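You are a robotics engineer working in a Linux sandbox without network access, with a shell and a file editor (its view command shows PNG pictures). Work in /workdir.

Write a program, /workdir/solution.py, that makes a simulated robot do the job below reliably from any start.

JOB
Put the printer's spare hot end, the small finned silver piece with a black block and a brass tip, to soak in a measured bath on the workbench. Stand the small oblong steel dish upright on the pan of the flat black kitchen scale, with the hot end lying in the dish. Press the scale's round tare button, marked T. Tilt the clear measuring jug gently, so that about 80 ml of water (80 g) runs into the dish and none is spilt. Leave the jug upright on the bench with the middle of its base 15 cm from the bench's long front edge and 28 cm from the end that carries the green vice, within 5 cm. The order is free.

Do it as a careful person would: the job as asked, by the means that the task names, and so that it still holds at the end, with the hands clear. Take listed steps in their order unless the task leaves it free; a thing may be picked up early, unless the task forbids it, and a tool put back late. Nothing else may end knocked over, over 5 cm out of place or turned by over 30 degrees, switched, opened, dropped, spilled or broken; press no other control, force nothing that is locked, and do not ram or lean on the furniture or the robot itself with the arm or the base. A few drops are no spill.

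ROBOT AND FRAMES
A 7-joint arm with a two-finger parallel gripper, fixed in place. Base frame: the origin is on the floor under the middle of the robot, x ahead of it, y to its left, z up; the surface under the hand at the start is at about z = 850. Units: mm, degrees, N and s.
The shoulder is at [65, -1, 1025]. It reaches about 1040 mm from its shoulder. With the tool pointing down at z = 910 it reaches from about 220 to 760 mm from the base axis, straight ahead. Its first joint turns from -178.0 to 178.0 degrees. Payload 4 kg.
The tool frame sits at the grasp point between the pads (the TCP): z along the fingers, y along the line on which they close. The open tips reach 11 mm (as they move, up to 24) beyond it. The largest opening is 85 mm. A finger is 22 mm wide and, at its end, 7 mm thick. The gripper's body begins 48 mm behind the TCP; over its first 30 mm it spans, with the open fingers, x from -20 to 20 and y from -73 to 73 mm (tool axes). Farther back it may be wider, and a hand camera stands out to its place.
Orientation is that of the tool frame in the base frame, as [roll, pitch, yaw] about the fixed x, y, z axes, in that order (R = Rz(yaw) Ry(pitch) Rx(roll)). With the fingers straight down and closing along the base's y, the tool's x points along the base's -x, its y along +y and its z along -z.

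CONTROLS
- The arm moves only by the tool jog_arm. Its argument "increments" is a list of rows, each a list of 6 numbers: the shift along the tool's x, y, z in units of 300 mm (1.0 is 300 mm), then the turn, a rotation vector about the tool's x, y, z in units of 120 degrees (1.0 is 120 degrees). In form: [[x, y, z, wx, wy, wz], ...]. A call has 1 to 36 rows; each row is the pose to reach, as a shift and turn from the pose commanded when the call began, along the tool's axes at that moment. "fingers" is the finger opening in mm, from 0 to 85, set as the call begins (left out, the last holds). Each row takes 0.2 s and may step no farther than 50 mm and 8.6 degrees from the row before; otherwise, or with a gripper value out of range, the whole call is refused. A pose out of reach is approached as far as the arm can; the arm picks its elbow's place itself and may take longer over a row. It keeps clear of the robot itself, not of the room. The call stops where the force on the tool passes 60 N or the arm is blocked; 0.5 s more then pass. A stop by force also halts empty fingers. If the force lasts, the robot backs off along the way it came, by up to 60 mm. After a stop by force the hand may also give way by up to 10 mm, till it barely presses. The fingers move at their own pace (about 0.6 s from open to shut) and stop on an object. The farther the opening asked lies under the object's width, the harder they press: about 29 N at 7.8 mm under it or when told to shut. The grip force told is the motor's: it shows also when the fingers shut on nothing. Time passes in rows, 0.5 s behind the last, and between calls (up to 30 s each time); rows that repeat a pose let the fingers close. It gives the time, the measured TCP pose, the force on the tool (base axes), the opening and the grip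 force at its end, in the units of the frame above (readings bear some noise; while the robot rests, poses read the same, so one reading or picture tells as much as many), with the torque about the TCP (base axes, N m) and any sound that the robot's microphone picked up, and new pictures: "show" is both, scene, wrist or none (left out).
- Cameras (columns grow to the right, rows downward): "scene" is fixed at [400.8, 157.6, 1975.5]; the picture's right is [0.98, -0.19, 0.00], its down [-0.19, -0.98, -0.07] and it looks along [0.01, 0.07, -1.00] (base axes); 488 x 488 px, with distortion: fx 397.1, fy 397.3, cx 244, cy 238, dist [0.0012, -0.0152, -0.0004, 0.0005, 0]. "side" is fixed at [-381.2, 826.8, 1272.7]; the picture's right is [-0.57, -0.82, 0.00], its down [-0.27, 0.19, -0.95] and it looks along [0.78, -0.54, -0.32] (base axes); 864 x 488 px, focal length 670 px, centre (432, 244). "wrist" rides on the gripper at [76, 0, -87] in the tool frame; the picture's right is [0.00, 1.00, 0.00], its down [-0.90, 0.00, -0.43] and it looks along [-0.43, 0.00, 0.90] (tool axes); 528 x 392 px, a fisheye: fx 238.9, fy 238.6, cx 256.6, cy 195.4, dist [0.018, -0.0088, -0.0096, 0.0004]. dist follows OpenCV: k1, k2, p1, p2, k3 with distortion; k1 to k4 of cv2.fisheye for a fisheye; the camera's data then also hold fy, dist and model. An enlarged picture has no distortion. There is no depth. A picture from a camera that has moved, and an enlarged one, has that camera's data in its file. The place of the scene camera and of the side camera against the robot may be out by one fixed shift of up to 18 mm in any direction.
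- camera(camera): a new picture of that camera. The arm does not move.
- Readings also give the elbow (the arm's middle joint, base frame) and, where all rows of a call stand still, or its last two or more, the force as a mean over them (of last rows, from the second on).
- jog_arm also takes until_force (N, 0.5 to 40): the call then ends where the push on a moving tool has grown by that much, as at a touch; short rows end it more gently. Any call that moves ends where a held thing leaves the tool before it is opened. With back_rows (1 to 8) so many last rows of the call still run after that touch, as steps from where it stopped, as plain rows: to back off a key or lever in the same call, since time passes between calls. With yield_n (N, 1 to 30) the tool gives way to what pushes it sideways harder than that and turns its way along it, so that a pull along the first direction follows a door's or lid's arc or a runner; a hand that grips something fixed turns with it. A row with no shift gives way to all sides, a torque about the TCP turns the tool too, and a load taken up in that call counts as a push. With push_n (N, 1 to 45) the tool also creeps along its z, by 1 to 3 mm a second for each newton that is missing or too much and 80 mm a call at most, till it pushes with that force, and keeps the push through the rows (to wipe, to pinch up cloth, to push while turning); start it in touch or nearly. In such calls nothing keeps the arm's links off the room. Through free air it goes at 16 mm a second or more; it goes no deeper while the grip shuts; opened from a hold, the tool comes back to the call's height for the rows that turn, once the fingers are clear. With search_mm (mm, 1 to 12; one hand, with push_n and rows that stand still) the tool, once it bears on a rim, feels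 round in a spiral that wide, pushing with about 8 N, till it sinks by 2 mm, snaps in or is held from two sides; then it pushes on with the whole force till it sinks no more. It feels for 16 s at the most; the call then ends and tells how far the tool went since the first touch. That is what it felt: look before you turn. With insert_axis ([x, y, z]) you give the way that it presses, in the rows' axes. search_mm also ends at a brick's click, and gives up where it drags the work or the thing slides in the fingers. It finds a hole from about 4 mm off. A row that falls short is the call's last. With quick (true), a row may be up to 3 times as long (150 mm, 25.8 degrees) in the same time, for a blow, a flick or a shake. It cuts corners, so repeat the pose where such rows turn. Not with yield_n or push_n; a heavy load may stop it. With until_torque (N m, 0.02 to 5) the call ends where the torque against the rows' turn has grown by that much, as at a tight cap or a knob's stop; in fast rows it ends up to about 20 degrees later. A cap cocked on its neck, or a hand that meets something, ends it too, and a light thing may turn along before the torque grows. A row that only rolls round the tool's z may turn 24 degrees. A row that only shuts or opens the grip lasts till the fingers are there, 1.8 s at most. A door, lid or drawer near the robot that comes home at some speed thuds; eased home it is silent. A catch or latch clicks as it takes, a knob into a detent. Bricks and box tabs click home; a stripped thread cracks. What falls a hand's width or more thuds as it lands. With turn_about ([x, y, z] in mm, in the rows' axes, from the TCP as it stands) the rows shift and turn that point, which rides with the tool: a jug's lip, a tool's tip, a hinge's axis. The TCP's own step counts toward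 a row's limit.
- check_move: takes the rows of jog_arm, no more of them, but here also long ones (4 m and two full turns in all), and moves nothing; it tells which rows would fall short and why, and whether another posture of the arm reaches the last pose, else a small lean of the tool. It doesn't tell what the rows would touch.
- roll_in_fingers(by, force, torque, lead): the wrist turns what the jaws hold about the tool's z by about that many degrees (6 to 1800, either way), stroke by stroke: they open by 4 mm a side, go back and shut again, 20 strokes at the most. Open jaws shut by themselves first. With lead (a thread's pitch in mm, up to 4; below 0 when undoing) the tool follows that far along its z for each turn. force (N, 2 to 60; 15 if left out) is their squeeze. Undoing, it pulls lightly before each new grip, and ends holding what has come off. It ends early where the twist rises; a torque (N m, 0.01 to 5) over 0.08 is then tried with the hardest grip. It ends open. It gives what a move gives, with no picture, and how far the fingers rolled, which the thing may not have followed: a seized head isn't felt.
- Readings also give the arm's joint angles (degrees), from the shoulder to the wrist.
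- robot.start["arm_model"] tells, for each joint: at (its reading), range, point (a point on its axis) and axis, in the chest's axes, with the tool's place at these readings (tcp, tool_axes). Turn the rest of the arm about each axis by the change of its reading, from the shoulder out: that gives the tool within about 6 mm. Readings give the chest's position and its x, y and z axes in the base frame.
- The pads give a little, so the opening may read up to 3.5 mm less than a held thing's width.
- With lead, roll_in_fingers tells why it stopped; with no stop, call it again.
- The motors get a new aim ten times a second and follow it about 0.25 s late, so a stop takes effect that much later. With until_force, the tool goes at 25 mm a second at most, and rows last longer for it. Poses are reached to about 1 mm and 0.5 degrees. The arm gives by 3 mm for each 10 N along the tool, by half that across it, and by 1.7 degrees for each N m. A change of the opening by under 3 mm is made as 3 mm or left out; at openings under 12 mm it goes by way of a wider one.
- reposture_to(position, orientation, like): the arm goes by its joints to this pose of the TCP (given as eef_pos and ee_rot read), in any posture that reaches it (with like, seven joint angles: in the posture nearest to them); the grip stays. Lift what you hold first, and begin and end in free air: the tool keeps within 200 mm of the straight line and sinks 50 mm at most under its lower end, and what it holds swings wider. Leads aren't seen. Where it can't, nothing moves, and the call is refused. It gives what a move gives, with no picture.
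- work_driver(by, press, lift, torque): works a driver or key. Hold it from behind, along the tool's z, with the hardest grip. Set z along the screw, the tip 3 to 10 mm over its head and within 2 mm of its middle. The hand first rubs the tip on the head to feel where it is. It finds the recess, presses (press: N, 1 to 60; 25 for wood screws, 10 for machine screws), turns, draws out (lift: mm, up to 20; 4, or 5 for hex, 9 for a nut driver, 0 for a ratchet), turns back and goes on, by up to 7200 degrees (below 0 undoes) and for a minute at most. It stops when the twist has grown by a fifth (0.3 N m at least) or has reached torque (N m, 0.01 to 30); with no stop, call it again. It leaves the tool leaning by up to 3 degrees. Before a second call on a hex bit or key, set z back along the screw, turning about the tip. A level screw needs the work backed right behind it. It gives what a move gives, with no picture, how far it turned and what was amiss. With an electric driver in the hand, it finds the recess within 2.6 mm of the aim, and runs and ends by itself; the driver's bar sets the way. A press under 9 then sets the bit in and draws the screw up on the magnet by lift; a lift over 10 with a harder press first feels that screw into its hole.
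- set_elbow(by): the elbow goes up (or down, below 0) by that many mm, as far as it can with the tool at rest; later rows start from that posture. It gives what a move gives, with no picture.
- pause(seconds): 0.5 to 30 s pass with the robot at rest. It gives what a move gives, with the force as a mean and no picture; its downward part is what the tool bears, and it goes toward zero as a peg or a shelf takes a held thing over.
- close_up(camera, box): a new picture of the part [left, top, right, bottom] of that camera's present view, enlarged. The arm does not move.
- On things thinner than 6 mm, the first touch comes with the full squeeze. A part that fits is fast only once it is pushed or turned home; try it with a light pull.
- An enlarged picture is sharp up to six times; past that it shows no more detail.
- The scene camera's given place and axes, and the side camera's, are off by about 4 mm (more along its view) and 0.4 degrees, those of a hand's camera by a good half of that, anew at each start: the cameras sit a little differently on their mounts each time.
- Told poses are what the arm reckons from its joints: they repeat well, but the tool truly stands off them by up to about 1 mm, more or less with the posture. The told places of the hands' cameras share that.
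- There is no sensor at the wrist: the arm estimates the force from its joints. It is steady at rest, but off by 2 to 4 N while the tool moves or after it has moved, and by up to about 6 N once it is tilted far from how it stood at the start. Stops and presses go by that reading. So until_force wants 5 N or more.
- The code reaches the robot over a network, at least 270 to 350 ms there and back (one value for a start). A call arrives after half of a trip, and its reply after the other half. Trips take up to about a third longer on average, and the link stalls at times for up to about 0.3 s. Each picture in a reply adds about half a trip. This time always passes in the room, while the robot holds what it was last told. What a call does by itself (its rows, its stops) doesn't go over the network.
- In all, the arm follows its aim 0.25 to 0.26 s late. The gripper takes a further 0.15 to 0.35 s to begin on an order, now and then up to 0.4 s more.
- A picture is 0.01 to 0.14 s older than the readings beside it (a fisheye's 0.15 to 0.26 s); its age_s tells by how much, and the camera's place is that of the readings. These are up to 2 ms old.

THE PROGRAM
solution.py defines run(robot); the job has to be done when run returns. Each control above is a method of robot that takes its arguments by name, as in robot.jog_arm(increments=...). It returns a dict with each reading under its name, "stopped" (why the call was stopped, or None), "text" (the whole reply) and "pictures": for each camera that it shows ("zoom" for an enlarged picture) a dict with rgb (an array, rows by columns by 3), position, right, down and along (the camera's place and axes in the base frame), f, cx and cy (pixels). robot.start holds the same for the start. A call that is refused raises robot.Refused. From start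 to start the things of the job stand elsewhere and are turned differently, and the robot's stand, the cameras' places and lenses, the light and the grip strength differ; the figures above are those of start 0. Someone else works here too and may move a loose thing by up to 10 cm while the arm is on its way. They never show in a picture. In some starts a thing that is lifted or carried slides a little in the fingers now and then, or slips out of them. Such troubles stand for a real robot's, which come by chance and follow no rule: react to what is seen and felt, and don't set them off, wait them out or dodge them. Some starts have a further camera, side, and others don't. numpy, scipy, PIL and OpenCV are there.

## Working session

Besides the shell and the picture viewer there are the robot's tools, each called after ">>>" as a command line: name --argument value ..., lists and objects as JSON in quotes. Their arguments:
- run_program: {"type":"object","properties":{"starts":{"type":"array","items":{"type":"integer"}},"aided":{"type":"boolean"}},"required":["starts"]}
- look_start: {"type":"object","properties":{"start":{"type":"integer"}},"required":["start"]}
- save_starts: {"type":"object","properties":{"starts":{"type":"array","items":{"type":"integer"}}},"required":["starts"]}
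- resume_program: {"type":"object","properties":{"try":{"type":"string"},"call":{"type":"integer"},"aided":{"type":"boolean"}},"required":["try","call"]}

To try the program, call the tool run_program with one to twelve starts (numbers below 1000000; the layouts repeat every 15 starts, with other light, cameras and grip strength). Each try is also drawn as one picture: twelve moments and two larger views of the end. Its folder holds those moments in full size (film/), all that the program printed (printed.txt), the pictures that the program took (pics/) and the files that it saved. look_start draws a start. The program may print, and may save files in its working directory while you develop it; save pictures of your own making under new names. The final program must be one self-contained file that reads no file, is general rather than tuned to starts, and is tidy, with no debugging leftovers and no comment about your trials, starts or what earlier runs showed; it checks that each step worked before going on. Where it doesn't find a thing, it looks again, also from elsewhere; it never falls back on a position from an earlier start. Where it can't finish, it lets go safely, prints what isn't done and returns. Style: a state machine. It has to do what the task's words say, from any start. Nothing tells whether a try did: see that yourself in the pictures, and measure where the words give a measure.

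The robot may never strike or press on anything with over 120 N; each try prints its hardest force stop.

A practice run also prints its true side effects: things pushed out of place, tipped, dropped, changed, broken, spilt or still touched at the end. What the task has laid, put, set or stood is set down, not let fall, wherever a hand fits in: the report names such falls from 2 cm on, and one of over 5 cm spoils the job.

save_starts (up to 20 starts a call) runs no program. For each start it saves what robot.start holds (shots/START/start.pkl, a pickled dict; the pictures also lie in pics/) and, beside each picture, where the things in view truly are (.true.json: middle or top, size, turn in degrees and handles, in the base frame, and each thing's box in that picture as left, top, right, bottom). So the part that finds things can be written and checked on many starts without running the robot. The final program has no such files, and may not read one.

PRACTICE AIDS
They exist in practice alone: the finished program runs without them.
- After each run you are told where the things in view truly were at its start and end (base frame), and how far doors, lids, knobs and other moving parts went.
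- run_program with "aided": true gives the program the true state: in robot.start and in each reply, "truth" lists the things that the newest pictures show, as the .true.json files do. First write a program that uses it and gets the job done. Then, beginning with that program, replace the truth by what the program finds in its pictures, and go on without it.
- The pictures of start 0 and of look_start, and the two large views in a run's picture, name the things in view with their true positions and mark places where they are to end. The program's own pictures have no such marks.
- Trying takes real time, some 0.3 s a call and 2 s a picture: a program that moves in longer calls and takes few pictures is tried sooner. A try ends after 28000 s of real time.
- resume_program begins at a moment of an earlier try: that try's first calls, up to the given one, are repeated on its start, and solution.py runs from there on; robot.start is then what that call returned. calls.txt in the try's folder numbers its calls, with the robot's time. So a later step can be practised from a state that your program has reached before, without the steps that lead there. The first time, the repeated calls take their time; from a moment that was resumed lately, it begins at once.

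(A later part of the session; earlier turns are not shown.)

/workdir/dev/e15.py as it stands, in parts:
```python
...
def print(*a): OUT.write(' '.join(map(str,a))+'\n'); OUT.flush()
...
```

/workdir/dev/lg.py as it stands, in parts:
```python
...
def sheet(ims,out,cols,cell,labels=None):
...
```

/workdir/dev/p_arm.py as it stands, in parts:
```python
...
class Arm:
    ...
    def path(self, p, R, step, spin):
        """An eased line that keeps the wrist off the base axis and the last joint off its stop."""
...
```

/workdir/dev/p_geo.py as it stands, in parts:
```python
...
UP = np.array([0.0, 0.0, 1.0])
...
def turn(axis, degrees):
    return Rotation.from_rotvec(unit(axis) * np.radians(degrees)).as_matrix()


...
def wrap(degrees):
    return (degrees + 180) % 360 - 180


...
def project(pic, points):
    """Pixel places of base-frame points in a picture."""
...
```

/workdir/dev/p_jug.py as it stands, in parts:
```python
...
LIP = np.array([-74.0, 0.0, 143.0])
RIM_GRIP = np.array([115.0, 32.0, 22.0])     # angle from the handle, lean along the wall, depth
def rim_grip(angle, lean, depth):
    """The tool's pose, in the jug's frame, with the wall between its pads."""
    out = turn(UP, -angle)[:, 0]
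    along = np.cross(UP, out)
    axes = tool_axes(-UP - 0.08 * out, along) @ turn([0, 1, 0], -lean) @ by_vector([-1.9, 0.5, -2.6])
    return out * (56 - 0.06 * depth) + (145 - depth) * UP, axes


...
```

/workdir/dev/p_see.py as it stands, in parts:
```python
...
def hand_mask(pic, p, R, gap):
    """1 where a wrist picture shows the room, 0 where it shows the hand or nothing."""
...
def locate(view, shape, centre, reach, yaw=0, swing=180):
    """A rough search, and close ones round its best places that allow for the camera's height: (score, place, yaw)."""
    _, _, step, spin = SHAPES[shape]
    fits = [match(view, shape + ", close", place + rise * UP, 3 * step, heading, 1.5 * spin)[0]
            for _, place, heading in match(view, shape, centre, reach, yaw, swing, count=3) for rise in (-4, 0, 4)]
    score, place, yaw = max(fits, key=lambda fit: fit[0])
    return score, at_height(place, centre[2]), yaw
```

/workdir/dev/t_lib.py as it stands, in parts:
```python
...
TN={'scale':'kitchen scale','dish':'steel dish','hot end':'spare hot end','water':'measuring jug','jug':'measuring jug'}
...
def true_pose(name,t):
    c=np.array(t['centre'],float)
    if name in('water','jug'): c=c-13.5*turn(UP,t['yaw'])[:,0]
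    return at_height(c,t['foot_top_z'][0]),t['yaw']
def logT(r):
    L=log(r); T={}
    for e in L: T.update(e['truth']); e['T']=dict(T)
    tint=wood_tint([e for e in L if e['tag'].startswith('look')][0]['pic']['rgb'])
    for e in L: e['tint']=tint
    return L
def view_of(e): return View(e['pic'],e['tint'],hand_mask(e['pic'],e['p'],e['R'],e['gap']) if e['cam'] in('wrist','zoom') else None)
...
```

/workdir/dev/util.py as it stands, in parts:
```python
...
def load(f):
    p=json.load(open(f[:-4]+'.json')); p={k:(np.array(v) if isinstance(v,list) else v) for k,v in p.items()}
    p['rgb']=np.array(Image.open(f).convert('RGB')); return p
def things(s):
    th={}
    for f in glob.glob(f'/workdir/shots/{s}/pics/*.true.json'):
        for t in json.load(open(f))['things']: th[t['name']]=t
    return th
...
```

```bash
cd /workdir; cat dev/e15.py; echo ------------; cat dev/e13.py
```

```text
import pickle
OUT=open('out.txt','w')
def print(*a): OUT.write(' '.join(map(str,a))+'\n'); OUT.flush()
np.set_printoptions(precision=2, suppress=True, linewidth=160)
U=np.array([1,-1,0])/2**.5; V=np.array([1,1,0])/2**.5
LOG=[]; T={}
def rec(a,tag,rep):
    tr={t['name']:t for t in rep.get('truth',[])}
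    for k,p in rep['pictures'].items():
        for n in ('position','right','down','along'): p[n]=np.array(p[n],float)
        q=dict(p); q['png']=cv2.imencode('.png',q.pop('rgb'))[1]
        LOG.append(dict(tag=tag,cam=k,pic=q,truth=tr,p=a.p,R=a.R,gap=a.gap))
    for n,t in tr.items():
        if n in T and 'centre' in t and np.linalg.norm(np.array(t['centre'])-T[n]['centre'])>6 and t['centre'][2]-T[n]['centre'][2]<3 and n not in ('small bolt',) and not tag.startswith(('held','tilt','over','left')): print('MOVED',tag,n,T[n]['centre'],T[n]['yaw'],t['centre'],t['yaw'])
    T.update(tr); return p
def snap(a,tag,cam='wrist'): return rec(a,tag,a.robot.camera(camera=cam))
def zoomon(a,pic,P,r,tag,cam='wrist'):
    half=max(33,pic['f']*r/np.linalg.norm(P-pic['position'])); c=project(pic,P); h,w=pic['rgb'].shape[:2]
    half=min(half,h/2-1); x=int(np.clip(c[0]-half,0,w-2*half-1)); y=int(np.clip(c[1]-half,0,h-2*half-1))
    return rec(a,tag,a.robot.close_up(camera=cam,box=[x,y,x+int(2*half),y+int(2*half)]))
def say(a,tag):
    l=a.reply; print(tag,'t',l['time'],'p',l['eef_pos'],'F',l['force'],'M',l['moment'],'gap',l['finger_gap'],l['finger_force'],'q',np.round(l['joint angles']),l['stopped'])
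def tr(n): t=T[n]; print('    ',n,t['centre'],t['yaw'],t['tilt']); return t
def near(a,n,r,hgt):
    P=np.array(T[n]['centre']); out=unit(flat(P-SHOULDER))
    C=at_height(P-out*60,850+hgt); a.travel(*view_pose(C,P-out*(20+r*.7),out),1070,fingers=0)
    pic=snap(a,'near '+n); P=np.array(T[n]['centre']); zoomon(a,pic,P,r,'nearz '+n); return tr(n)
def jug_truth(t):
    c=np.array(t['centre']); h=np.array(t['handles'][0])
    best=None
    for s in (-5,5):
        def res(x):
            Q=turn(UP,x[2])@turn([0,1,0],x[1])@turn([1,0,0],x[0]); ext=np.abs(Q[2])@t['size']/2
            return np.r_[c+Q@[80,0,8]-h,np.degrees(np.arccos(min(1,Q[2,2])))-t['tilt'],x[2]-t['yaw'],2*ext-np.diff(t['foot_top_z'])]
        r=least_squares(res,[s,-t['tilt']*.9,t['yaw']])
        if best is None or r.cost<best.cost: best=r
    x=best.x; Q=turn(UP,x[2])@turn([0,1,0],x[1])@turn([1,0,0],x[0]); return c+Q@[-13.5,0,-72.5],Q,x
def rim_grasp(az=115,lean=32,depth=14,tap=.08):
    n=turn(UP,-az)@[1,0,0]; tg=np.cross(UP,n); up=UP*np.cos(tap)+n*np.sin(tap); l=np.radians(lean)
    return n*(56-depth*.06)+UP*(145-depth),tool_axes(-up*np.cos(l)-tg*np.sin(l),tg)
def clear_of_jug(p,R):
    t=T['measuring jug']; e=turn(UP,t['yaw'])@[1,0,0]; ax=np.array(t['centre'])-13.5*e
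    S=np.array([[0,35,-25,18],[0,-35,-25,18],[0,50,-60,22],[0,-50,-60,22],[0,0,-100,42],[0,0,-150,45],[81,0,-100,26],[55,20,-150,28],[55,-20,-150,28],[-35,0,-100,25]])
    P=p+S[:,:3]@R.T; d=(P-ax)*[1,1,0]; s=np.clip(d@e,-62,88)
    side=np.minimum(np.linalg.norm(d,axis=1)-60,np.linalg.norm(d-s[:,None]*e,axis=1)-14)
    return (np.hypot(np.maximum(side,0),np.maximum(P[:,2]-995,0))-S[:,3]).min()

def main(robot):
    a=Arm(robot); rec(a,'start',robot.start)
    wb=np.array(T['workbench'].get('top',T['workbench'].get('centre'))); lane=wb@V-110
    out=turn(UP,-20)@V; C=at_height(SHOULDER+540*out,1260); p,R=view_pose(C,C-57*out-410*UP,out); a.unfold(p,R); a.fingers(0); snap(a,'look')
    sc=wb-323*U+76*V; spot=at_height(sc+28*V,868)
    def ok(g,R,up=55): return spare_reach(g+up*UP,R)>0 and abs(wrist_twist(g,R))<150
    def held(n,tag):
        snap(a,'held '+n); t=T[n]; rel=a.R.T@(np.array(t['centre'])-a.p); print('   ',tag,n,'t',a.reply['time'],'z',round(a.p[2]),'rel',rel,'tilt',t['tilt'],'yaw',t['yaw'],'gap',a.gap)
    def carry(n,g,R,g2,R2,high):
        a.move(g+20*UP,step=15); held(n,'20'); a.move(g+high*UP,step=15); held(n,'up')
        z=a.p[2]; w1=a.p+V*min(0,lane-a.p@V); w2=at_height(g2+V*(lane-g2@V),z)
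        a.move(w1); held(n,'w1'); a.move(w2,R2); held(n,'w2'); a.move(at_height(g2,g2[2]+36)); held(n,'over')
    for tries in range(3):
      try:
        snap(a,'pre'); d=T['steel dish']; e=turn(UP,d['yaw'])@[1,0,0]; c=[]
        for s in (1,-1):
          for w in (1,-1):
            for lean in (0,-12,12,-22,22):
              for f in (1,-1):
                R=tool_axes(-UP,s*e)@turn([0,1,0],lean); g=at_height(np.array(d['centre'])+29*w*R[:,1],859+abs(lean)*.12)-TIP*R[:,2]
                R2=tool_axes(-UP,f*U)@turn([0,1,0],lean); g2=spot+29*w*R2[:,1]+(9+abs(lean)*.12)*UP-TIP*R2[:,2]
                if ok(g,R) and ok(g2,R2,40): c.append((min(25,clear_of_jug(g,R))-abs(wrist_twist(g,R))/20-abs(wrist_twist(g2,R2))/40-abs(lean)/3,w,lean,f,g,R,g2,R2))
        _,w,lean,f,g,R,g2,R2=max(c,key=lambda x:x[0])
        a.travel(g+55*UP,R,1060,fingers=26); snap(a,'pre dish')
        if T['steel dish']['centre']!=d['centre']: continue
        a.move(g+25*UP); a.feel(g,step=5); a.fingers(0); say(a,'dish')
        carry('steel dish',g,R,g2,R2,48); a.move(g2+8*UP); a.feel(g2-6*UP,6); say(a,'set'); a.fingers(20); a.move(a.p+38*UP); break
      except Trouble as e: say(a,'TROUBLE'); snap(a,'lost'); tr('steel dish'); a.move(within_reach(a.p+100*UP,a.R))
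    for tries in range(3):
      try:
        h=near(a,'spare hot end',55,260); e=turn(UP,h['yaw'])@[1,0,0]; c=[]
        for s in (1,-1):
          for roll in (0,-6,6,-11,11):
           for lean in (0,-12,12,-22,22):
            for f in (1,-1):
              R=tool_axes(-UP,s*e)@turn([1,0,0],roll)@turn([0,1,0],lean); g=at_height(np.array(h['centre'])-16*e,859+abs(lean)*.08)-TIP*R[:,2]
              R2=tool_axes(-UP,f*U)@turn([0,1,0],lean); g2=spot+(-18-16*s*f)*U+(4+9+abs(lean)*.08)*UP-TIP*R2[:,2]
              if ok(g,R) and ok(g2,R2,42): c.append((min(10,clear_of_jug(g,R))-abs(wrist_twist(g,R))/40-abs(wrist_twist(g2,R2))/40-abs(roll)/3-abs(lean)/4,s,roll,lean,f,g,R,g2,R2))
        _,s,roll,lean,f,g,R,g2,R2=max(c,key=lambda x:x[0]); print('hot clear',clear_of_jug(g,R),s,roll,lean,f,wrist_twist(g,R))
        a.travel(g+55*UP,R,1060,fingers=38); snap(a,'pre hot')
        if T['spare hot end']['centre']!=h['centre']: continue
        a.move(g+25*UP); a.feel(g,step=5); a.fingers(0); say(a,'hot')
        carry('spare hot end',g,R,g2,R2,48); a.move(g2+26*UP); a.feel(g2-6*UP,6); say(a,'lay'); print(g2); a.fingers(a.gap+5); a.move(a.p+20*UP,step=10); snap(a,'left hot'); tr('steel dish'); tr('spare hot end'); a.move(a.p+20*UP); break
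      except Trouble as e: say(a,'TROUBLE'); snap(a,'lost'); tr('spare hot end'); a.move(within_reach(a.p+100*UP,a.R))
    for tries in range(3):
      try:
        t=near(a,'measuring jug',115,400); o,Q,_=jug_truth(t); h,G=rim_grasp(depth=22); g,R=o+Q@h,Q@G
        a.travel(within_reach(g+60*UP,R),R,1080,fingers=30); pic=snap(a,'pre jug')
        if T['measuring jug']['centre']!=t['centre']: continue
        a.move(g+50*UP); a.feel(g,step=5); a.fingers(0); say(a,'jug')
        def inhand(tag):
            snap(a,tag); o,Q,x=jug_truth(T['measuring jug']); J=a.R.T@Q; b=a.R.T@(o-a.p)
            print('    ',tag,'t',a.reply['time'],'z',round(a.p[2]),'turn(tool)',turn_vector(J@G),'grasp off',G@(b+J@h),'gap',a.gap,'F',a.reply['force']); return b,J
        b,J=inhand('grip jug'); a.move(g+15*UP,step=8); inhand('held jug'); a.move(g+30*UP,step=8); inhand('held jug'); R=turn(UP,-45)@J.T
        w1=a.p+V*min(0,lane-50-a.p@V); a.move(w1,R,step=25); inhand('held jug')
        def pose(th):
            Q=turn(V,-th)@turn(UP,-45); c,s=np.cos(np.radians(th)),np.sin(np.radians(th))
            L=spot-5*U; L[2]=880+143*c-22*s+np.interp(th,[20,35],[30,0]); R=Q@J.T
            return L-R@(b+J@[-74,0,143]),R
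        p,R=pose(0); w2=at_height(p+V*(lane-50-p@V),a.p[2]); a.move((w1+w2)/2,step=25); inhand('held jug'); a.move(w2,step=25); inhand('held jug')
        a.move(at_height(w2,p[2]),step=15); inhand('held jug'); a.move(p,R,step=25); b,J=inhand('held jug')
        for k in (0,12): a.follow([pose(t) for t in np.arange(k+1,k+12.1,1.)]); inhand('tilt jug')
        for k in range(6): a.follow([pose(24+x) for x in (1,2,3,2,1,0,-1,-2,-3,-2,-1,0)]); inhand('tilt jug')
        a.follow([pose(t) for t in np.arange(22,-1,-2.)]); a.move(at_height(w2,p[2]),step=25)
        goal=wb+430*U-140*V; b,J=inhand('held jug'); R=turn(UP,-45)@J.T; g=at_height(goal,850)-R@b
        a.move(g+30*UP,R,step=28); b,J=inhand('held jug'); R=turn(UP,-45)@J.T; g=at_height(goal,850)-R@b
        a.move(g+12*UP,R,step=15); a.feel(g-10*UP,6,2); say(a,'down'); a.fingers(30); a.move(a.p+60*UP,step=15); snap(a,'left jug'); tr('measuring jug'); break
      except Trouble as e: say(a,'TROUBLE'); snap(a,'lost'); tr('measuring jug'); a.fingers(30); a.move(within_reach(a.p+80*UP,a.R))
def run(robot):
    try: main(robot)
    except Trouble as e: print(e)
    finally: pickle.dump(LOG,open('log.pkl','wb'))
------------

def main(robot):
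    a=Arm(robot); w=snap(a,'w'); mount={k:a.R.T@(w[k]-(a.p if k=='position' else 0)) for k in ('position','right','down','along')}
    def cam(): return dict(w,**{k:a.R@v+(a.p if k=='position' else 0) for k,v in mount.items()})
    sc=np.array([193,664,868.]); spot=sc+28*V; dpose=(sc-86*V,turn(UP,-45))
    h,G=rim_grasp(); J=G.T@by_vector([0,1,0]); b=-G.T@h
    def pose(th,extra=0):
        Q=turn(V,-th)@turn(UP,-45); c,s=np.cos(np.radians(th)),np.sin(np.radians(th))
        L=spot-5*U; L[2]=880+143*c-22*s+np.interp(th,[20,35],[30,0])+extra; R=Q@J.T
        return L-R@(b+J@[-74,0,143]),R
    def read():
        z=zoomon(a,cam(),dpose[0],50,'disp'); r=read_display(z,dpose); return r and r[0]
    th=30; a.move(*pose(th)); m=0; q=0; t0=a.reply['time']; step=1.5
    while th<60:
        a.follow([pose(th+step*k/2) for k in (1,2)],start=pose(th)); th+=step
        t=a.reply['time']; r=read()
        if r is None: print('unread',th); step=0; continue
        q=(r-m)/(t-t0); m,t0=r,t
        print('th %.2f t %.1f m %d q %.1f'%(th,t,m,q),T['measuring jug']['tilt'])
        if m+q*2.1+.7>=79.5: break
        step=1.5 if m<2 else np.clip((87-m-4*q)/22*.5,-1,.9)
    a.follow([pose(th-k) for k in (1.5,4,6.5,8,9,9.5)],start=pose(th)); th-=9.5
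    for i in range(2): robot.pause(seconds=1); print(read())
    say(a,'end'); snap(a,'w'); 
    a.follow([pose(x) for x in np.linspace(th,0,20)]); a.move(a.p-60*V+60*U); snap(a,'w')
    s=snap(a,'s','scene'); zoomon(a,s,spot,170,'sz','scene')
def run(robot):
    try: main(robot)
    finally: pickle.dump(LOG,open('log.pkl','wb'))
```

```bash
cd /workdir; cat dev/e14.py; cat dev/lg.py; cat dev/util.py
```

```text
import pickle
OUT=open('out.txt','w')
def print(*a): OUT.write(' '.join(map(str,a))+'\n'); OUT.flush()
np.set_printoptions(precision=2, suppress=True, linewidth=160)
U=np.array([1,-1,0])/2**.5; V=np.array([1,1,0])/2**.5
LOG=[]; T={}
def rec(a,tag,rep):
    tr={t['name']:t for t in rep.get('truth',[])}
    for k,p in rep['pictures'].items():
        for n in ('position','right','down','along'): p[n]=np.array(p[n],float)
        q=dict(p); q['png']=cv2.imencode('.png',q.pop('rgb'))[1]
        LOG.append(dict(tag=tag,cam=k,pic=q,truth=tr,p=a.p,R=a.R,gap=a.gap))
    for n,t in tr.items():
        if n in T and 'centre' in t and np.linalg.norm(np.array(t['centre'])-T[n]['centre'])>6 and t['centre'][2]-T[n]['centre'][2]<3 and n not in ('small bolt',) and not tag.startswith(('held','tilt','over','left')): print('MOVED',tag,n,T[n]['centre'],T[n]['yaw'],t['centre'],t['yaw'])
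    T.update(tr); return p
def snap(a,tag,cam='wrist'): return rec(a,tag,a.robot.camera(camera=cam))
def zoomon(a,pic,P,r,tag,cam='wrist'):
    half=max(33,pic['f']*r/np.linalg.norm(P-pic['position'])); c=project(pic,P); h,w=pic['rgb'].shape[:2]
    half=min(half,h/2-1); x=int(np.clip(c[0]-half,0,w-2*half-1)); y=int(np.clip(c[1]-half,0,h-2*half-1))
    return rec(a,tag,a.robot.close_up(camera=cam,box=[x,y,x+int(2*half),y+int(2*half)]))
def say(a,tag):
    l=a.reply; print(tag,'t',l['time'],'p',l['eef_pos'],'F',l['force'],'M',l['moment'],'gap',l['finger_gap'],l['finger_force'],'q',np.round(l['joint angles']),l['stopped'])
def tr(n): t=T[n]; print('    ',n,t['centre'],t['yaw'],t['tilt']); return t
def near(a,n,r,hgt):
    P=np.array(T[n]['centre']); out=unit(flat(P-SHOULDER))
    C=at_height(P-out*60,850+hgt); a.travel(*view_pose(C,P-out*(20+r*.7),out),1070,fingers=0)
    pic=snap(a,'near '+n); P=np.array(T[n]['centre']); zoomon(a,pic,P,r,'nearz '+n); return tr(n)
def jug_truth(t):
    c=np.array(t['centre']); h=np.array(t['handles'][0])
    best=None
    for s in (-5,5):
        def res(x):
            Q=turn(UP,x[2])@turn([0,1,0],x[1])@turn([1,0,0],x[0]); ext=np.abs(Q[2])@t['size']/2
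            return np.r_[c+Q@[80,0,8]-h,np.degrees(np.arccos(min(1,Q[2,2])))-t['tilt'],x[2]-t['yaw'],2*ext-np.diff(t['foot_top_z'])]
        r=least_squares(res,[s,-t['tilt']*.9,t['yaw']])
        if best is None or r.cost<best.cost: best=r
    x=best.x; Q=turn(UP,x[2])@turn([0,1,0],x[1])@turn([1,0,0],x[0]); return c+Q@[-13.5,0,-72.5],Q,x
def rim_grasp(az=115,lean=32,depth=14,tap=.08):
    n=turn(UP,-az)@[1,0,0]; tg=np.cross(UP,n); up=UP*np.cos(tap)+n*np.sin(tap); l=np.radians(lean)
    return n*(56-depth*.06)+UP*(145-depth),tool_axes(-up*np.cos(l)-tg*np.sin(l),tg)
def clear_of_jug(p,R):
    t=T['measuring jug']; e=turn(UP,t['yaw'])@[1,0,0]; ax=np.array(t['centre'])-13.5*e
    S=np.array([[0,35,-25,18],[0,-35,-25,18],[0,50,-60,22],[0,-50,-60,22],[0,0,-100,42],[0,0,-150,45],[81,0,-100,26],[55,20,-150,28],[55,-20,-150,28],[-35,0,-100,25]])
    P=p+S[:,:3]@R.T; d=(P-ax)*[1,1,0]; s=np.clip(d@e,-62,88)
    side=np.minimum(np.linalg.norm(d,axis=1)-60,np.linalg.norm(d-s[:,None]*e,axis=1)-14)
    return (np.hypot(np.maximum(side,0),np.maximum(P[:,2]-995,0))-S[:,3]).min()
def main(robot):
    a=Arm(robot); rec(a,'start',robot.start)
    front=np.array(T['workbench'].get('top',T['workbench'].get('centre')))@V-290; endu=np.array(T['workbench'].get('top',T['workbench'].get('centre')))@U+710
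    looks=[32,-12,-50]
    if a.p@U>46: looks=looks[::-1]
    for i,az in enumerate(looks):
        out=turn(UP,az)@V; C=at_height(SHOULDER+540*out,1260); p,R=view_pose(C,C-57*out-410*UP,out)
        if i==0: a.unfold(p,R); a.fingers(0)
        else: a.travel(p,R,1100)
        say(a,'look'); snap(a,'look%d'%i)
        rec(a,'lookz%d'%i,robot.close_up(camera='wrist',box=[110,0,404,294]))
    sc=near(a,'kitchen scale',135,330); sc=np.array(sc['centre']); pan=at_height(sc+18*V,868); btn=at_height(sc+55*U-86*V,871); disp=at_height(sc-86*V,868)
    spot=pan+10*V
    d=near(a,'steel dish',80,280); e=turn(UP,d['yaw'])@[1,0,0]; c=[]
    def ok(g,R,up=55): return spare_reach(g+up*UP,R)>0 and abs(wrist_twist(g,R))<150
    for s in (1,-1):
      for w in (1,-1):
        for lean in (0,-12,12,-22,22):
          for f in (1,-1):
            R=tool_axes(-UP,s*e)@turn([0,1,0],lean); g=at_height(np.array(d['centre'])+29*w*R[:,1],859+abs(lean)*.12)-TIP*R[:,2]
            R2=tool_axes(-UP,f*U)@turn([0,1,0],lean); g2=spot+29*w*R2[:,1]+(9+abs(lean)*.12)*UP-TIP*R2[:,2]
            if ok(g,R) and ok(g2,R2,40): c.append((min(25,clear_of_jug(g,R))-abs(wrist_twist(g,R))/20-abs(wrist_twist(g2,R2))/40-abs(lean)/3,w,lean,f,g,R,g2,R2))
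    _,w,lean,f,g,R,g2,R2=max(c,key=lambda x:x[0]); print('dish clear',clear_of_jug(g,R),w,lean,f)
    a.travel(g+55*UP,R,1060,fingers=26); snap(a,'pre dish'); a.move(g+25*UP); a.feel(g,step=5); a.fingers(0); say(a,'dish')
    a.move(g+50*UP,step=20); snap(a,'held dish'); tr('steel dish'); say(a,'lifted')
    g=g2; a.travel(g+40*UP,R2,1060); snap(a,'over dish'); tr('steel dish'); a.move(g+8*UP); a.feel(g-6*UP,6); say(a,'set'); a.fingers(20); a.move(a.p+38*UP)
    h=near(a,'spare hot end',55,260); e=turn(UP,h['yaw'])@[1,0,0]; c=[]
    for s in (1,-1):
        for roll in (0,-10,10,-18,18):
          for lean in (0,-12,12,-22,22):
           for f in (1,-1):
            R=tool_axes(-UP,s*e)@turn([1,0,0],roll)@turn([0,1,0],lean); g=at_height(np.array(h['centre'])+16*e,855+abs(roll)*.2+abs(lean)*.17)-TIP*R[:,2]
            R2=tool_axes(-UP,f*U)@turn([0,1,0],lean); g2=spot+(-18+16*s*f)*U+(2+5+abs(lean)*.17)*UP-TIP*R2[:,2]
            if ok(g,R) and ok(g2,R2,42): c.append((min(15,clear_of_jug(g,R))-abs(wrist_twist(g,R))/40-abs(wrist_twist(g2,R2))/40-abs(roll)/3-abs(lean)/4+2*s*f,s,roll,lean,f,g,R,g2,R2))
    _,s,roll,lean,f,g,R,g2,R2=max(c,key=lambda x:x[0]); print('hot clear',clear_of_jug(g,R),s,roll,lean,f,wrist_twist(g,R))
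    a.travel(g+55*UP,R,1060,fingers=36); snap(a,'pre hot'); a.move(g+25*UP); a.feel(g,step=5); a.fingers(0); say(a,'hot'); tr('spare hot end')
    a.move(g+50*UP,step=20); snap(a,'held hot'); tr('spare hot end'); say(a,'lifted')
    g=g2; a.travel(g+42*UP,R2,1060); snap(a,'over hot'); tr('spare hot end'); a.move(g+28*UP); a.feel(g-6*UP,6); say(a,'lay'); a.fingers(a.gap+5); say(a,'open'); a.move(a.p+20*UP,step=10); snap(a,'left hot'); tr('steel dish'); a.move(a.p+20*UP)
    near(a,'steel dish',80,280); tr('spare hot end')
    R=tool_axes(-UP,unit(U+V)); a.travel(btn+(TIP+12)*UP,R,1000,fingers=0); a.feel(btn+(TIP-6)*UP,7,2); say(a,'press'); a.move(a.p+40*UP)
    snap(a,'tared')
    t=near(a,'measuring jug',115,400); o,Q,_=jug_truth(t); h,G=rim_grasp(); g,R=o+Q@h,Q@G
    a.travel(within_reach(g+55*UP,R),R,1080,fingers=30); pic=snap(a,'pre jug'); say(a,'pre'); a.move(g+42*UP); a.feel(g,step=5); a.fingers(0); say(a,'jug')
    def inhand(tag):
        snap(a,tag); rec(a,tag+' z',robot.close_up(camera='wrist',box=[95,35,295,235])); o,Q,x=jug_truth(T['measuring jug']); J=a.R.T@Q; b=a.R.T@(o-a.p)
        print('    ',tag,'rpy',x,'in hand: turn',turn_vector(G@J),'lip off',G@(b+J@[-74,0,143])+h-[-74,0,143],'gap',a.gap); return b,J
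    inhand('grip jug'); a.move(g+60*UP,step=10); say(a,'lift'); b,J=inhand('held jug')
    def pose(th,extra=0):
        Q=turn(V,-th)@turn(UP,-45); c,s=np.cos(np.radians(th)),np.sin(np.radians(th))
        L=spot-5*U; L[2]=880+143*c-22*s+np.interp(th,[20,35],[30,0])+extra; R=Q@J.T
        return L-R@(b+J@[-74,0,143]),R
    p,R=pose(0); a.move((a.p+p)/2-50*V,R,step=25); a.move(p,R,step=25); say(a,'at pan'); b,J=inhand('held jug')
    a.follow([pose(t) for t in np.arange(2,31,2.)]); say(a,'30'); inhand('tilt jug')
    a.follow([pose(t) for t in np.arange(28,-1,-2.)])
    goal=at_height((endu-280)*U+(front+150)*V,850); R=turn(UP,-45)@J.T; g=goal-R@b
    a.move(a.p-70*V+70*U,step=25); a.move(g+55*UP,R,step=28); b,J=inhand('held jug'); R=turn(UP,-45)@J.T; g=goal-R@b
    a.move(g+12*UP,R,step=15); a.feel(g-10*UP,6,2); say(a,'down'); a.fingers(30); a.move(a.p+55*UP,step=15); snap(a,'left jug'); tr('measuring jug'); print(goal)
def run(robot):
    try: main(robot)
    except Trouble as e: print(e)
    finally: pickle.dump(LOG,open('log.pkl','wb'))
from util import *
def log(run):
    L=pickle.load(open(f'/workdir/runs/{run}/log.pkl' if not run.startswith('/') else run,'rb'))
    for e in L:
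        p=e['pic']; p['rgb']=cv2.imdecode(p.pop('png'),1)
        for k in ('position','right','down','along'): p[k]=np.array(p[k],float)
    return L
def sheet(ims,out,cols,cell,labels=None):
    ims=[np.float32(i) for i in ims]
    ims=[cv2.resize(np.dstack([i]*3) if i.ndim==2 else i,(cell,int(i.shape[0]*cell/i.shape[1])),interpolation=cv2.INTER_AREA if i.shape[1]>cell else cv2.INTER_LINEAR) for i in ims]
    h=max(i.shape[0] for i in ims); S=np.zeros((h*((len(ims)+cols-1)//cols),cell*cols,3),np.uint8)
    for k,i in enumerate(ims):
        i=np.ascontiguousarray(np.clip(i,0,255).astype(np.uint8))
        if labels: cv2.putText(i,str(labels[k]),(3,12),0,.42,(255,0,255),1,cv2.LINE_AA)
        S[h*(k//cols):h*(k//cols)+i.shape[0],cell*(k%cols):cell*(k%cols+1)]=i
    cv2.imwrite('/workdir/dev/'+out,S[...,::-1])
if __name__=='__main__':
    import re
    L=[e for r in sys.argv[4:] for e in log(r) if re.search(sys.argv[1],e['tag']+' '+e['cam'])]
    sheet([e['pic']['rgb'] for e in L],'m0.png',int(sys.argv[2]),int(sys.argv[3]),[e['tag'] for e in L])
import json,glob,pickle,sys
sys.path.insert(0,'/workdir/dev')
from base import *
from PIL import Image
def load(f):
    p=json.load(open(f[:-4]+'.json')); p={k:(np.array(v) if isinstance(v,list) else v) for k,v in p.items()}
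    p['rgb']=np.array(Image.open(f).convert('RGB')); return p
def things(s):
    th={}
    for f in glob.glob(f'/workdir/shots/{s}/pics/*.true.json'):
        for t in json.load(open(f))['things']: th[t['name']]=t
    return th
def rays(pic,px):
    px=np.asarray(px,float); a=(px[...,0]-pic['cx'])/pic['f']; b=(px[...,1]-pic['cy'])/pic.get('fy',pic['f'])
    return a[...,None]*pic['right']+b[...,None]*pic['down']+pic['along']
def hit(pic,px,n,c):
    d=rays(pic,px); t=(c-pic['position']@n)/(d@n); return pic['position']+d*t[...,None]
```

```bash
cd /workdir/dev; cat ls_truth.py; python3 - <<'E'
import sys; sys.path.insert(0,'.')
from util import *
U=np.array([1,-1,0])/2**.5; V=np.array([1,1,0])/2**.5
for s in range(15):
    th=things(s); wb=np.array(th['workbench'].get('top',th['workbench'].get('centre')))
    o=wb+430*U-140*V
    def uv(n):
        if n not in th: return '   --   '
        c=np.array(th[n].get('centre',th[n].get('top'))); return '(%4d,%4d,y%4d)'%((c-wb)@U,(c-wb)@V+290,th[n].get('yaw',0)+45)
    print(s,'base (%d,%d)'%(-wb@U,-wb@V+290),'scale',uv('kitchen scale'),'dish',uv('steel dish'),'hot',uv('spare hot end'),'jug',uv('measuring jug'))
th=things(0)
for n,t in th.items():
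    c=np.array(t.get('centre',t.get('top'))); wb=np.array(th['workbench'].get('top',th['workbench'].get('centre')))
    print(n,int((c-wb)@U),int((c-wb)@V+290),t.get('size'),t.get('foot_top_z'))
E
ls /workdir/runs | tail -30
```

```text
import json,pickle,glob,sys
import numpy as np
for s in range(20):
    d=pickle.load(open(f'shots/{s}/start.pkl','rb'))
    th={}
    for f in glob.glob(f'shots/{s}/pics/*.true.json'):
        for t in json.load(open(f))['things']: th[t['name']]=t
    print('==',s,d['eef_pos'],d['ee_rot'],d['joint angles'],list(d['pictures']),d['pictures']['scene']['position'],d['pictures']['scene']['f'],d['chest position'], d['pictures'].get('side',{}).get('position'))
    for n in ['workbench','spare hot end','steel dish','measuring jug','kitchen scale','kitchen scale pan','kitchen scale tare button']:
        t=th.get(n)
        if t: print('   ',n,t.get('centre',t.get('top')),t.get('size'),t.get('yaw'),t.get('handles',''))
    print('    others',[n for n in th if n not in ['workbench','spare hot end','steel dish','measuring jug','kitchen scale','kitchen scale pan','kitchen scale tare button']])
0 base (-40,-239) scale (-323, 366,y   0) dish ( 184, 415,y -94) hot ( 161, 301,y -91) jug ( 309, 380,y   0)
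1 base (9,-240) scale (-323, 365,y   0) dish ( 184, 415,y -94) hot ( 179, 314,y 221) jug ( 309, 379,y   0)
2 base (-89,-290) scale    --    dish ( 185, 414,y -94) hot ( 170, 304,y-110) jug ( 310, 379,y   0)
3 base (-39,-289) scale    --    dish ( 166, 185,y  54) hot ( 193, 321,y -60) jug ( 310, 379,y   0)
4 base (-89,-290) scale (-323, 365,y   0) dish ( 205, 199,y 209) hot ( 193, 321,y -60) jug ( 310, 379,y   0)
5 base (9,-240) scale    --    dish ( 184, 415,y -94) hot ( 171, 306,y -15) jug ( 309, 379,y   0)
6 base (-39,-289) scale    --    dish ( 115, 194,y 191) hot ( 193, 321,y -60) jug ( 310, 379,y   0)
7 base (9,-240) scale    --    dish ( 198, 183,y 159) hot ( 193, 321,y -60) jug ( 309, 379,y   0)
8 base (-89,-239) scale (-322, 366,y   0) dish ( 197, 198,y -83) hot ( 190, 327,y  80) jug ( 309, 380,y   0)
9 base (-89,-239) scale    --    dish ( 146, 186,y 167) hot ( 193, 321,y -60) jug ( 309, 380,y   0)
10 base (9,-240) scale    --    dish ( 132, 187,y  22) hot ( 193, 321,y -60) jug ( 309, 379,y   0)
11 base (-40,-239) scale (-323, 366,y   0) dish ( 184, 415,y -94) hot ( 176, 321,y 186) jug ( 309, 380,y   0)
12 base (9,-240) scale    --    dish (  87, 209,y  -5) hot ( 181, 330,y -55) jug ( 310, 379,y   0)
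13 base (-39,-240) scale    --    dish ( 204, 174,y 216) hot ( 193, 321,y -60) jug ( 310, 379,y   0)
14 base (-39,-240) scale    --    dish ( 185, 414,y -94) hot ( 176, 302,y-104) jug ( 310, 379,y   0)
spare hot end 161 301 [62.0, 22.0, 22.0] [850.0, 872.0]
steel dish 184 415 [115.0, 60.0, 28.0] [850.0, 878.0]
kitchen scale tare button -268 280 None None
measuring jug 309 380 [173.0, 120.0, 145.0] [850.0, 995.0]
workbench 0 290 [540.0, 1360.0] None
kitchen scale pan -323 384 [146.0, 140.0] None
small bolt -195 301 [18.0, 7.0, 7.0] [850.0, 857.0]
green circuit board -125 335 [60.0, 45.0, 16.0] [850.0, 866.0]
blue wire end -195 361 [37.0, 13.0, 3.0] [850.0, 852.0]
blue circuit board -50 335 [60.0, 45.0, 16.0] [850.0, 866.0]
kitchen scale -323 366 [170.0, 220.0, 18.0] [850.0, 868.0]
nail brush 70 290 [95.0, 36.0, 34.0] [850.0, 884.0]
009_start11
010_start5
011_start5
012_start11
013_start11
014_start0
014_start3
015_start5
016_start5
017_start5
018_start0
018_start1
018_start12
018_start14
018_start2
018_start4
018_start7
018_start8
019_start0
019_start11
019_start12
019_start2
019_start21
019_start22
019_start24
019_start25
019_start28
019_start33
019_start4
019_start8
```

View /workdir/start0/pics/000_scene.png

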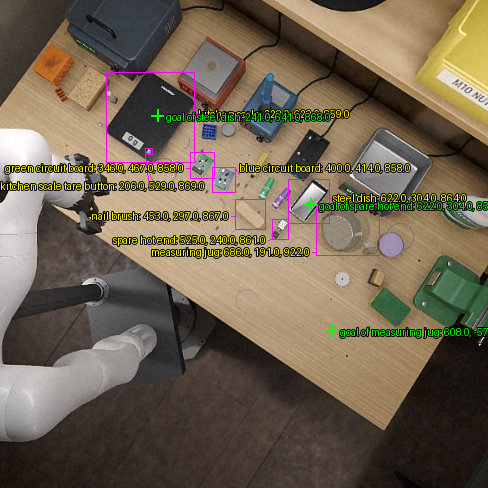

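```bash
cd /workdir/dev; for f in t6.py t7.py t8.py t9.py; do echo "--- $f"; cat $f; done
```

```text
--- t6.py
from t_lib import *
U=np.array([1,-1,0])/2**.5; V=np.array([1,1,0])/2**.5
for r in R18:
    L=logT(r); wb=L[-1]['T']['workbench']; wb=np.array(wb.get('top',wb.get('centre'))); t0=time.time()
    pic=[e for e in L if e['cam']=='scene'][0]['pic']; inw,d=front_edge([View(pic,wood_tint(pic['rgb']))])
    vs=[view_of(e) for e in L if re.fullmatch(r'look\d',e['tag'])]
    c,al=vice_corner(vs,inw,d); g=c-280*al+150*inw
    print(r,'%.1f'%bearing(inw),'%.1f'%bearing(al),'corner %.0f %.0f'%((c-wb)@U,(c-wb)@V),'goal %.0f %.0f'%((g-wb)@U,(g-wb)@V),'%.1fs'%(time.time()-t0))
for s in range(20):
    pic=load(f'/workdir/shots/{s}/pics/000_scene.png'); inw,e=front_edge([View(pic,wood_tint(pic['rgb']))]); wb=things(s)['workbench']; wb=np.array(wb.get('top',wb.get('centre')))
    print(s,bearing(inw).round(1),round(e-wb@V),end=' | ')
--- t7.py
from t_lib import *
ims=[]
for r in R18:
    L=logT(r); vs=[view_of(e) for e in L if re.fullmatch(r'look\d',e['tag'])]
    m=bench_map(vs); ims.append(np.dstack([m['wood']*255,m['green']*255,m['seen']*90]))
for s in range(10):
    pic=load(f'/workdir/shots/{s}/pics/000_scene.png'); v=View(pic,wood_tint(pic['rgb'])); m=bench_map([v]); ims.append(np.dstack([m['wood']*255,m['green']*255,m['seen']*90]))
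sheet(ims,'m0.png',6,320)
--- t8.py
from t_lib import *
print(DISH_FRONT[3][3])
for r in ['019_start0','019_start11','019_start22','019_start25','019_start28','019_start12','018_start1','018_start7','018_start14','018_start0']:
    L=logT(r); out=[]
    for e in [e for e in L if e['tag'].startswith('tilt jug')][:8]:
        P,yaw=true_pose('dish',e['T'][TN['dish']]); v=view_of(e); t0=time.time()
        F=match(v,'dish front',P,45,-45,24,count=2); f=F[0]; d=turn(UP,45)@(f[1]-P)
        out.append('%.2f/%.2f %.0f,%.0f,%.0f'%(f[0],F[1][0],d[0],d[1],wrap(2*(f[2]-yaw))/2))
    print(r,' | '.join(out),'%.2f'%(time.time()-t0))
--- t9.py
from t_lib import *
L=logT('019_start0'); e=[e for e in L if e['tag']=='tilt jug'][1]; w=e['pic']
mount={k:e['R'].T@(w[k]-(e['p'] if k=='position' else 0)) for k in ('position','right','down','along')}
S=np.eye(3); h,G=rim_grip(*RIM_GRIP)
for th in range(20,75,5):
    Q=turn([0,1,0],-th); c,s=np.cos(np.radians(th)),np.sin(np.radians(th)); lip=np.array([-5,28,880+143*c-22*s+np.interp(th,[20,35],[30,0])]); o=lip-Q@LIP
    p,R=o+Q@h,Q@G; pic=dict(w,**{k:R@v+(p if k=='position' else 0) for k,v in mount.items()}); m=hand_mask(pic,p,R,8)
    a=np.radians(np.arange(0,360,10)); ring=np.stack([np.cos(a),np.sin(a),0*a],1); J=np.vstack([ring*51,ring*59+145*UP]); hull=cv2.convexHull(project(pic,o+J@Q.T).astype(np.float32))
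    px=project(pic,np.array([[-30,-86,868],[30,-86,868],[55,2,896],[0,-1,896],[-40,-1,896.]]))
    print(th,np.round(px[:2]).tolist(),[int(m[int(y),int(x)]) for x,y in px],[round(cv2.pointPolygonTest(hull,(float(x),float(y)),True)) for x,y in px[2:]],'tcp',p)
```

```bash
cd /workdir/dev; for f in t1.py t2.py t3.py t4.py; do echo "--- $f"; cat $f; done; python3 t5.py 2>&1 | grep -E "hover|grip"
```

```text
--- t1.py
from t_lib import *
name=sys.argv[1]; shape=sys.argv[2]
for r in ['014_start3','016_start5']+R18:
    L=logT(r); E=[e for e in L if e['tag'].startswith('lookz')]
    t0=time.time(); P,yaw=true_pose(name,E[-1]['T'][TN[name]]); good=[];bad=[]
    for e in E:
        v=view_of(e); c=at_height(e['pic']['position'],850)
        for f in match(v,shape,c,330,count=3):
            d,dy=err(name,f,P,yaw)
            (good if d<35 else bad).append((round(f[0],2),round(d),round(dy)))
    print(r,name,'good',sorted(good)[::-1],'bad',max(b[0] for b in bad),'%.1fs'%(time.time()-t0))
--- t2.py
from t_lib import *
name='hot end'; ims=[];lab=[]
for r in ['014_start3','016_start5','018_start2','018_start8','018_start0']:
    L=logT(r); E=[e for e in L if e['tag'].startswith('lookz')]
    P,yaw=true_pose(name,E[-1]['T'][TN[name]]); A=[]
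    for e in E:
        v=view_of(e); c=at_height(e['pic']['position'],850)
        for f in match(v,name,c,330,count=3):
            g=match(v,name+', close',f[1],3*SHAPES[name][2],f[2],1.5*SHAPES[name][3])[0]
            A.append((err(name,g,P,yaw)[0]<25,f[0],g,e))
    good=sorted([a for a in A if a[0]],key=lambda a:-a[1])[:1]; bad=sorted([a for a in A if not a[0]],key=lambda a:-a[1])[:3]+sorted([a for a in A if not a[0]],key=lambda a:-a[2][0])[:2]
    for ok,s,g,e in good+bad:
        ims.append(plane_view(e['pic'],(g[1]+21*UP,turn(UP,g[2])),70,45,2.2)); lab.append('%s %s %.2f %.2f'%(r[4:],ok,s,g[0]))
sheet(ims,'m0.png',6,308,lab)
--- t3.py
from t_lib import *
name=sys.argv[1]; pat=sys.argv[2]; reach=float(sys.argv[3])
for r in R18+R19:
    L=logT(r); out=[]
    for e in L:
        if not re.search(pat,e['tag']) or e['cam'] in('scene','side'): continue
        P,yaw=true_pose(name,e['T'][TN[name]]); v=view_of(e); t0=time.time()
        f=locate(v,name,P+[9,-7,0],reach); d,dy=err(name,f,P,yaw)
        G=[match(v,name+', close',p,3*SHAPES[name][2],y,1.5*SHAPES[name][3])[0] for _,p,y in match(v,name,P,reach,count=4)]
        bad=max([g[0] for g in G if np.linalg.norm(g[1]-P)>15]+[0])
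        out.append('%s %.2f/%.2f d%.0f y%.0f'%('' if P[2]<852 else 'z%d'%P[2],f[0],bad,d,dy))
    print(r,' |'.join(out))
--- t4.py
from t_lib import *
for r in R18+R19:
    L=logT(r); out=[]
    hs=[e for e in L if e['tag']=='held spare hot end']
    for e in L:
        if not (re.search('nearz steel|pre dish|over hot|left hot',e['tag']) or (hs and e is hs[-1])): continue
        P,yaw=true_pose('dish',e['T'][TN['dish']]); v=view_of(e); t0=time.time()
        G=[match(v,'dish, close',p,6,y,6)[0] for _,p,y in match(v,'dish',P+[9,-7,0],100,swing=90,count=3)]
        f=max(G,key=lambda g:g[0]); d,dy=err('dish',f,P,yaw)
        bad=max([g[0] for g in G if np.linalg.norm(g[1]-P)>15]+[0])
        out.append('%s%s %.2f/%.2f d%.0f y%.0f'%(e['tag'][:4],'' if P[2]<852 else '^',f[0],bad,d,dy))
    print(r,' |'.join(out))
019_start0 hover 0.112 [ 2. -2. -1.] [0.03400000184774399, 0.039000000804662704, 0.05900000035762787, 0.04399999976158142, 0.027000000700354576, 0.02800000086426735, 0.032999999821186066, 0.032999999821186066]
  grip 0.259 [ 1. -2. -2.]
019_start11 hover 0.091 [-1.  0. -1.] [0.028999999165534973, 0.03500000014901161, 0.04600000008940697, 0.04100000113248825, 0.02500000037252903, 0.023000000044703484, 0.03099999949336052, 0.02800000086426735]
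  grip 0.221 [-2.  0. -1.]
019_start22 hover 0.129 [-1.  3. -3.] [0.02800000086426735, 0.032999999821186066, 0.06300000101327896, 0.04800000041723251, 0.024000000208616257, 0.024000000208616257, 0.032999999821186066, 0.027000000700354576]
  grip 0.259 [-2.  0. -1.]
019_start25 hover 0.088 [1. 6. 2.] [0.035999998450279236, 0.03099999949336052, 0.07500000298023224, 0.03999999910593033, 0.027000000700354576, 0.026000000536441803, 0.029999999329447746, 0.03200000151991844]
  grip 0.215 [-6. -4.  5.]
019_start28 hover 0.127 [ 2.  6. -4.] [0.03099999949336052, 0.035999998450279236, 0.08500000089406967, 0.03799999877810478, 0.027000000700354576, 0.027000000700354576, 0.03099999949336052, 0.035999998450279236]
  grip 0.286 [-5. -3.  6.]
019_start12 hover 0.112 [-4.  4. -3.] [0.02800000086426735, 0.027000000700354576, 0.054999999701976776, 0.054999999701976776, 0.027000000700354576, 0.024000000208616257, 0.028999999165534973, 0.027000000700354576]
  grip 0.238 [-3.  0.  1.]
018_start1 hover 0.107 [-1.  4. -3.] [0.02500000037252903, 0.03200000151991844, 0.05900000035762787, 0.04399999976158142, 0.023000000044703484, 0.024000000208616257, 0.02800000086426735, 0.027000000700354576]
  grip 0.479 [-3. -3. -1.]
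018_start7 hover 0.206 [-1.  5. -4.] [0.026000000536441803, 0.035999998450279236, 0.09000000357627869, 0.057999998331069946, 0.02800000086426735, 0.027000000700354576, 0.032999999821186066, 0.03400000184774399]
  grip 0.604 [-3. -4.  0.]
```

```bash
cd /workdir/dev; cat > t10.py <<'E'
from t_lib import *
for r in R19:
    L=logT(r); out=[]
    for name in ('dish','hot end'):
        es=[e for e in L if e['tag']=='held '+TN[name]]
        for e in es[:1]+es[-1:]:
            t=e['T'][TN[name]]; P,yaw=true_pose(name,t); v=view_of(e); t0=time.time()
            f=locate(v,name,P+[5,5,0],34,yaw,12); d=turn(UP,-yaw)@(f[1]-P)
            out.append('%s %.2f %.0f,%.0f,%.0f t%.0f'%(name[0],f[0],d[0],d[1],wrap(f[2]-yaw),t['tilt']))
    print(r,' | '.join(out),'%.2f'%(time.time()-t0))
E
python3 t10.py
```

```text
019_start0 d 0.59 -3,-2,-1 t0 | d 0.58 -1,-1,0 t0 | h 0.67 -7,-0,1 t0 | h 0.83 1,-2,-1 t3 0.25
019_start2 d 0.68 -5,-2,-1 t0 | d 0.35 49,3,-18 t0 | h 0.79 -2,-3,-1 t5 | h 0.77 -5,-2,-1 t2 0.26
019_start4 d 0.62 5,0,-1 t0 | d 0.62 5,1,0 t0 | h 0.83 6,-1,-3 t9 | h 0.79 0,0,-1 t2 0.26
019_start8 d 0.61 -0,-1,-1 t0 | d 0.63 0,-1,-1 t0 | h 0.74 2,4,-7 t11 | h 0.85 2,1,-1 t4 0.30
019_start11 d 0.63 -0,1,0 t0 | d 0.61 0,0,-1 t0 | h 0.80 2,0,-5 t6 | h 0.85 3,0,-1 t0 0.25
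019_start12 d 0.63 1,-1,-1 t0 | d 0.61 1,-1,-1 t1 | h 0.56 -4,-1,-11 t5 | h 0.68 2,1,1 t1 0.24
019_start21 d 0.60 3,-0,2 t0 | d 0.60 -2,-1,-1 t0 | h 0.92 -3,-2,-1 t10 | h 0.91 -3,-0,1 t1 0.24
019_start22 d 0.65 1,1,-1 t0 | d 0.65 1,0,0 t1 | h 0.85 1,-2,-3 t6 | h 0.85 -1,-1,-1 t3 0.23
019_start24 d 0.62 1,-1,0 t0 | d 0.65 1,-2,0 t0 | h 0.84 2,-3,-3 t12 | h 0.84 1,-2,1 t1 0.29
019_start25 d 0.59 -4,0,0 t0 | d 0.59 -5,2,0 t1 | h 0.80 4,-2,-3 t7 | h 0.83 0,-2,1 t0 0.25
019_start28 d 0.60 0,-2,1 t0 | d 0.64 2,-1,0 t0 | h 0.38 -0,46,5 t0 | h 0.35 27,-41,-27 t0 0.16
019_start33 d 0.62 -1,0,-1 t0 | d 0.64 -2,-1,0 t0 | h 0.89 2,-3,-3 t12 | h 0.88 3,0,-1 t1 0.24
```

```bash
cd /workdir/dev; cat > t11.py <<'E'
from t_lib import *
L=logT('019_start0'); e=[e for e in L if e['tag']=='tilt jug'][1]; w=e['pic']
mount={k:e['R'].T@(w[k]-(e['p'] if k=='position' else 0)) for k in ('position','right','down','along')}
h,G=rim_grip(*RIM_GRIP)
for dy in (18,28,42):
  for yaw in (-30,-15,0,15,30):
    out=[]
    for th in range(20,85,8):
        Q=turn(UP,yaw)@turn([0,1,0],-th); c,s=np.cos(np.radians(th)),np.sin(np.radians(th)); lip=np.array([-5,dy,880+143*c-22*s+np.interp(th,[20,35,65,90],[30,0,0,45])]); o=lip-Q@LIP
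        p,R=o+Q@h,Q@G; pic=dict(w,**{k:R@v+(p if k=='position' else 0) for k,v in mount.items()}); m=hand_mask(pic,p,R,8)
        d=ndimage.distance_transform_edt(np.pad(m,1))[1:-1,1:-1]-ndimage.distance_transform_edt(1-m)
        px=project(pic,np.array([[x,y,868.] for x in (-22,0,22) for y in (-95,-78)])).astype(int)
        out.append(min(d[np.clip(y,0,391),np.clip(x,0,527)] for x,y in px))
    print(dy,yaw,np.array(out))
E
python3 t11.py
```

```text
18 -30 [91.  72.7 57.  48.1 37.1 22.4 12.1  5.4 -1.4]
18 -15 [ 81.3  64.   49.5  31.3  14.8   1.   -9.4 -17.5 -23.7]
18 0 [ 67.9  54.1  28.2   9.8  -7.1 -23.9 -36.4 -45.2 -53. ]
18 15 [ 53.   38.    7.6 -11.7 -30.4 -49.6 -64.4 -75.3 -84.9]
18 30 [  38.9   18.2   -9.4  -30.4  -53.2  -71.7  -90.4 -100.9 -105.4]
28 -30 [92.  82.2 67.  58.7 44.4 31.8 23.7 17.  10.3]
28 -15 [ 89.4  72.2  55.4  38.   23.   10.8  -1.   -8.1 -13.4]
28 0 [ 74.3  58.5  33.5  15.7  -1.4 -16.6 -28.8 -38.  -44.8]
28 15 [ 59.7  37.9  11.7  -8.1 -27.3 -45.2 -60.7 -71.1 -80.8]
28 30 [  44.3   18.8  -11.2  -30.5  -51.5  -72.9  -89.1 -101.4 -105.3]
42 -30 [82.  96.  82.6 72.1 58.2 47.9 40.  32.6 26.6]
42 -15 [100.8  85.7  65.7  49.2  35.8  23.3  14.3   6.7   1.4]
42 0 [ 84.8  64.5  41.   24.2   8.5  -7.2 -18.8 -26.9 -34. ]
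42 15 [ 68.7  41.1  15.8  -3.6 -21.9 -39.4 -54.6 -65.5 -74.7]
42 30 [  48.7   18.8   -8.5  -28.7  -50.1  -70.8  -88.8 -102.4 -106.9]
```

```bash
cd /workdir/dev; python3 - <<'E'
from t_lib import *
ims=[load(f)['rgb'] for f in sorted(glob.glob('/workdir/shots/*/pics/000_side.png'))[:3]]
L=logT('018_start1'); ims+=[e['pic']['rgb'] for e in L if re.fullmatch(r'look\d',e['tag'])]
sheet(ims,'m0.png',3,560)
E
```

```text
(no output)
```

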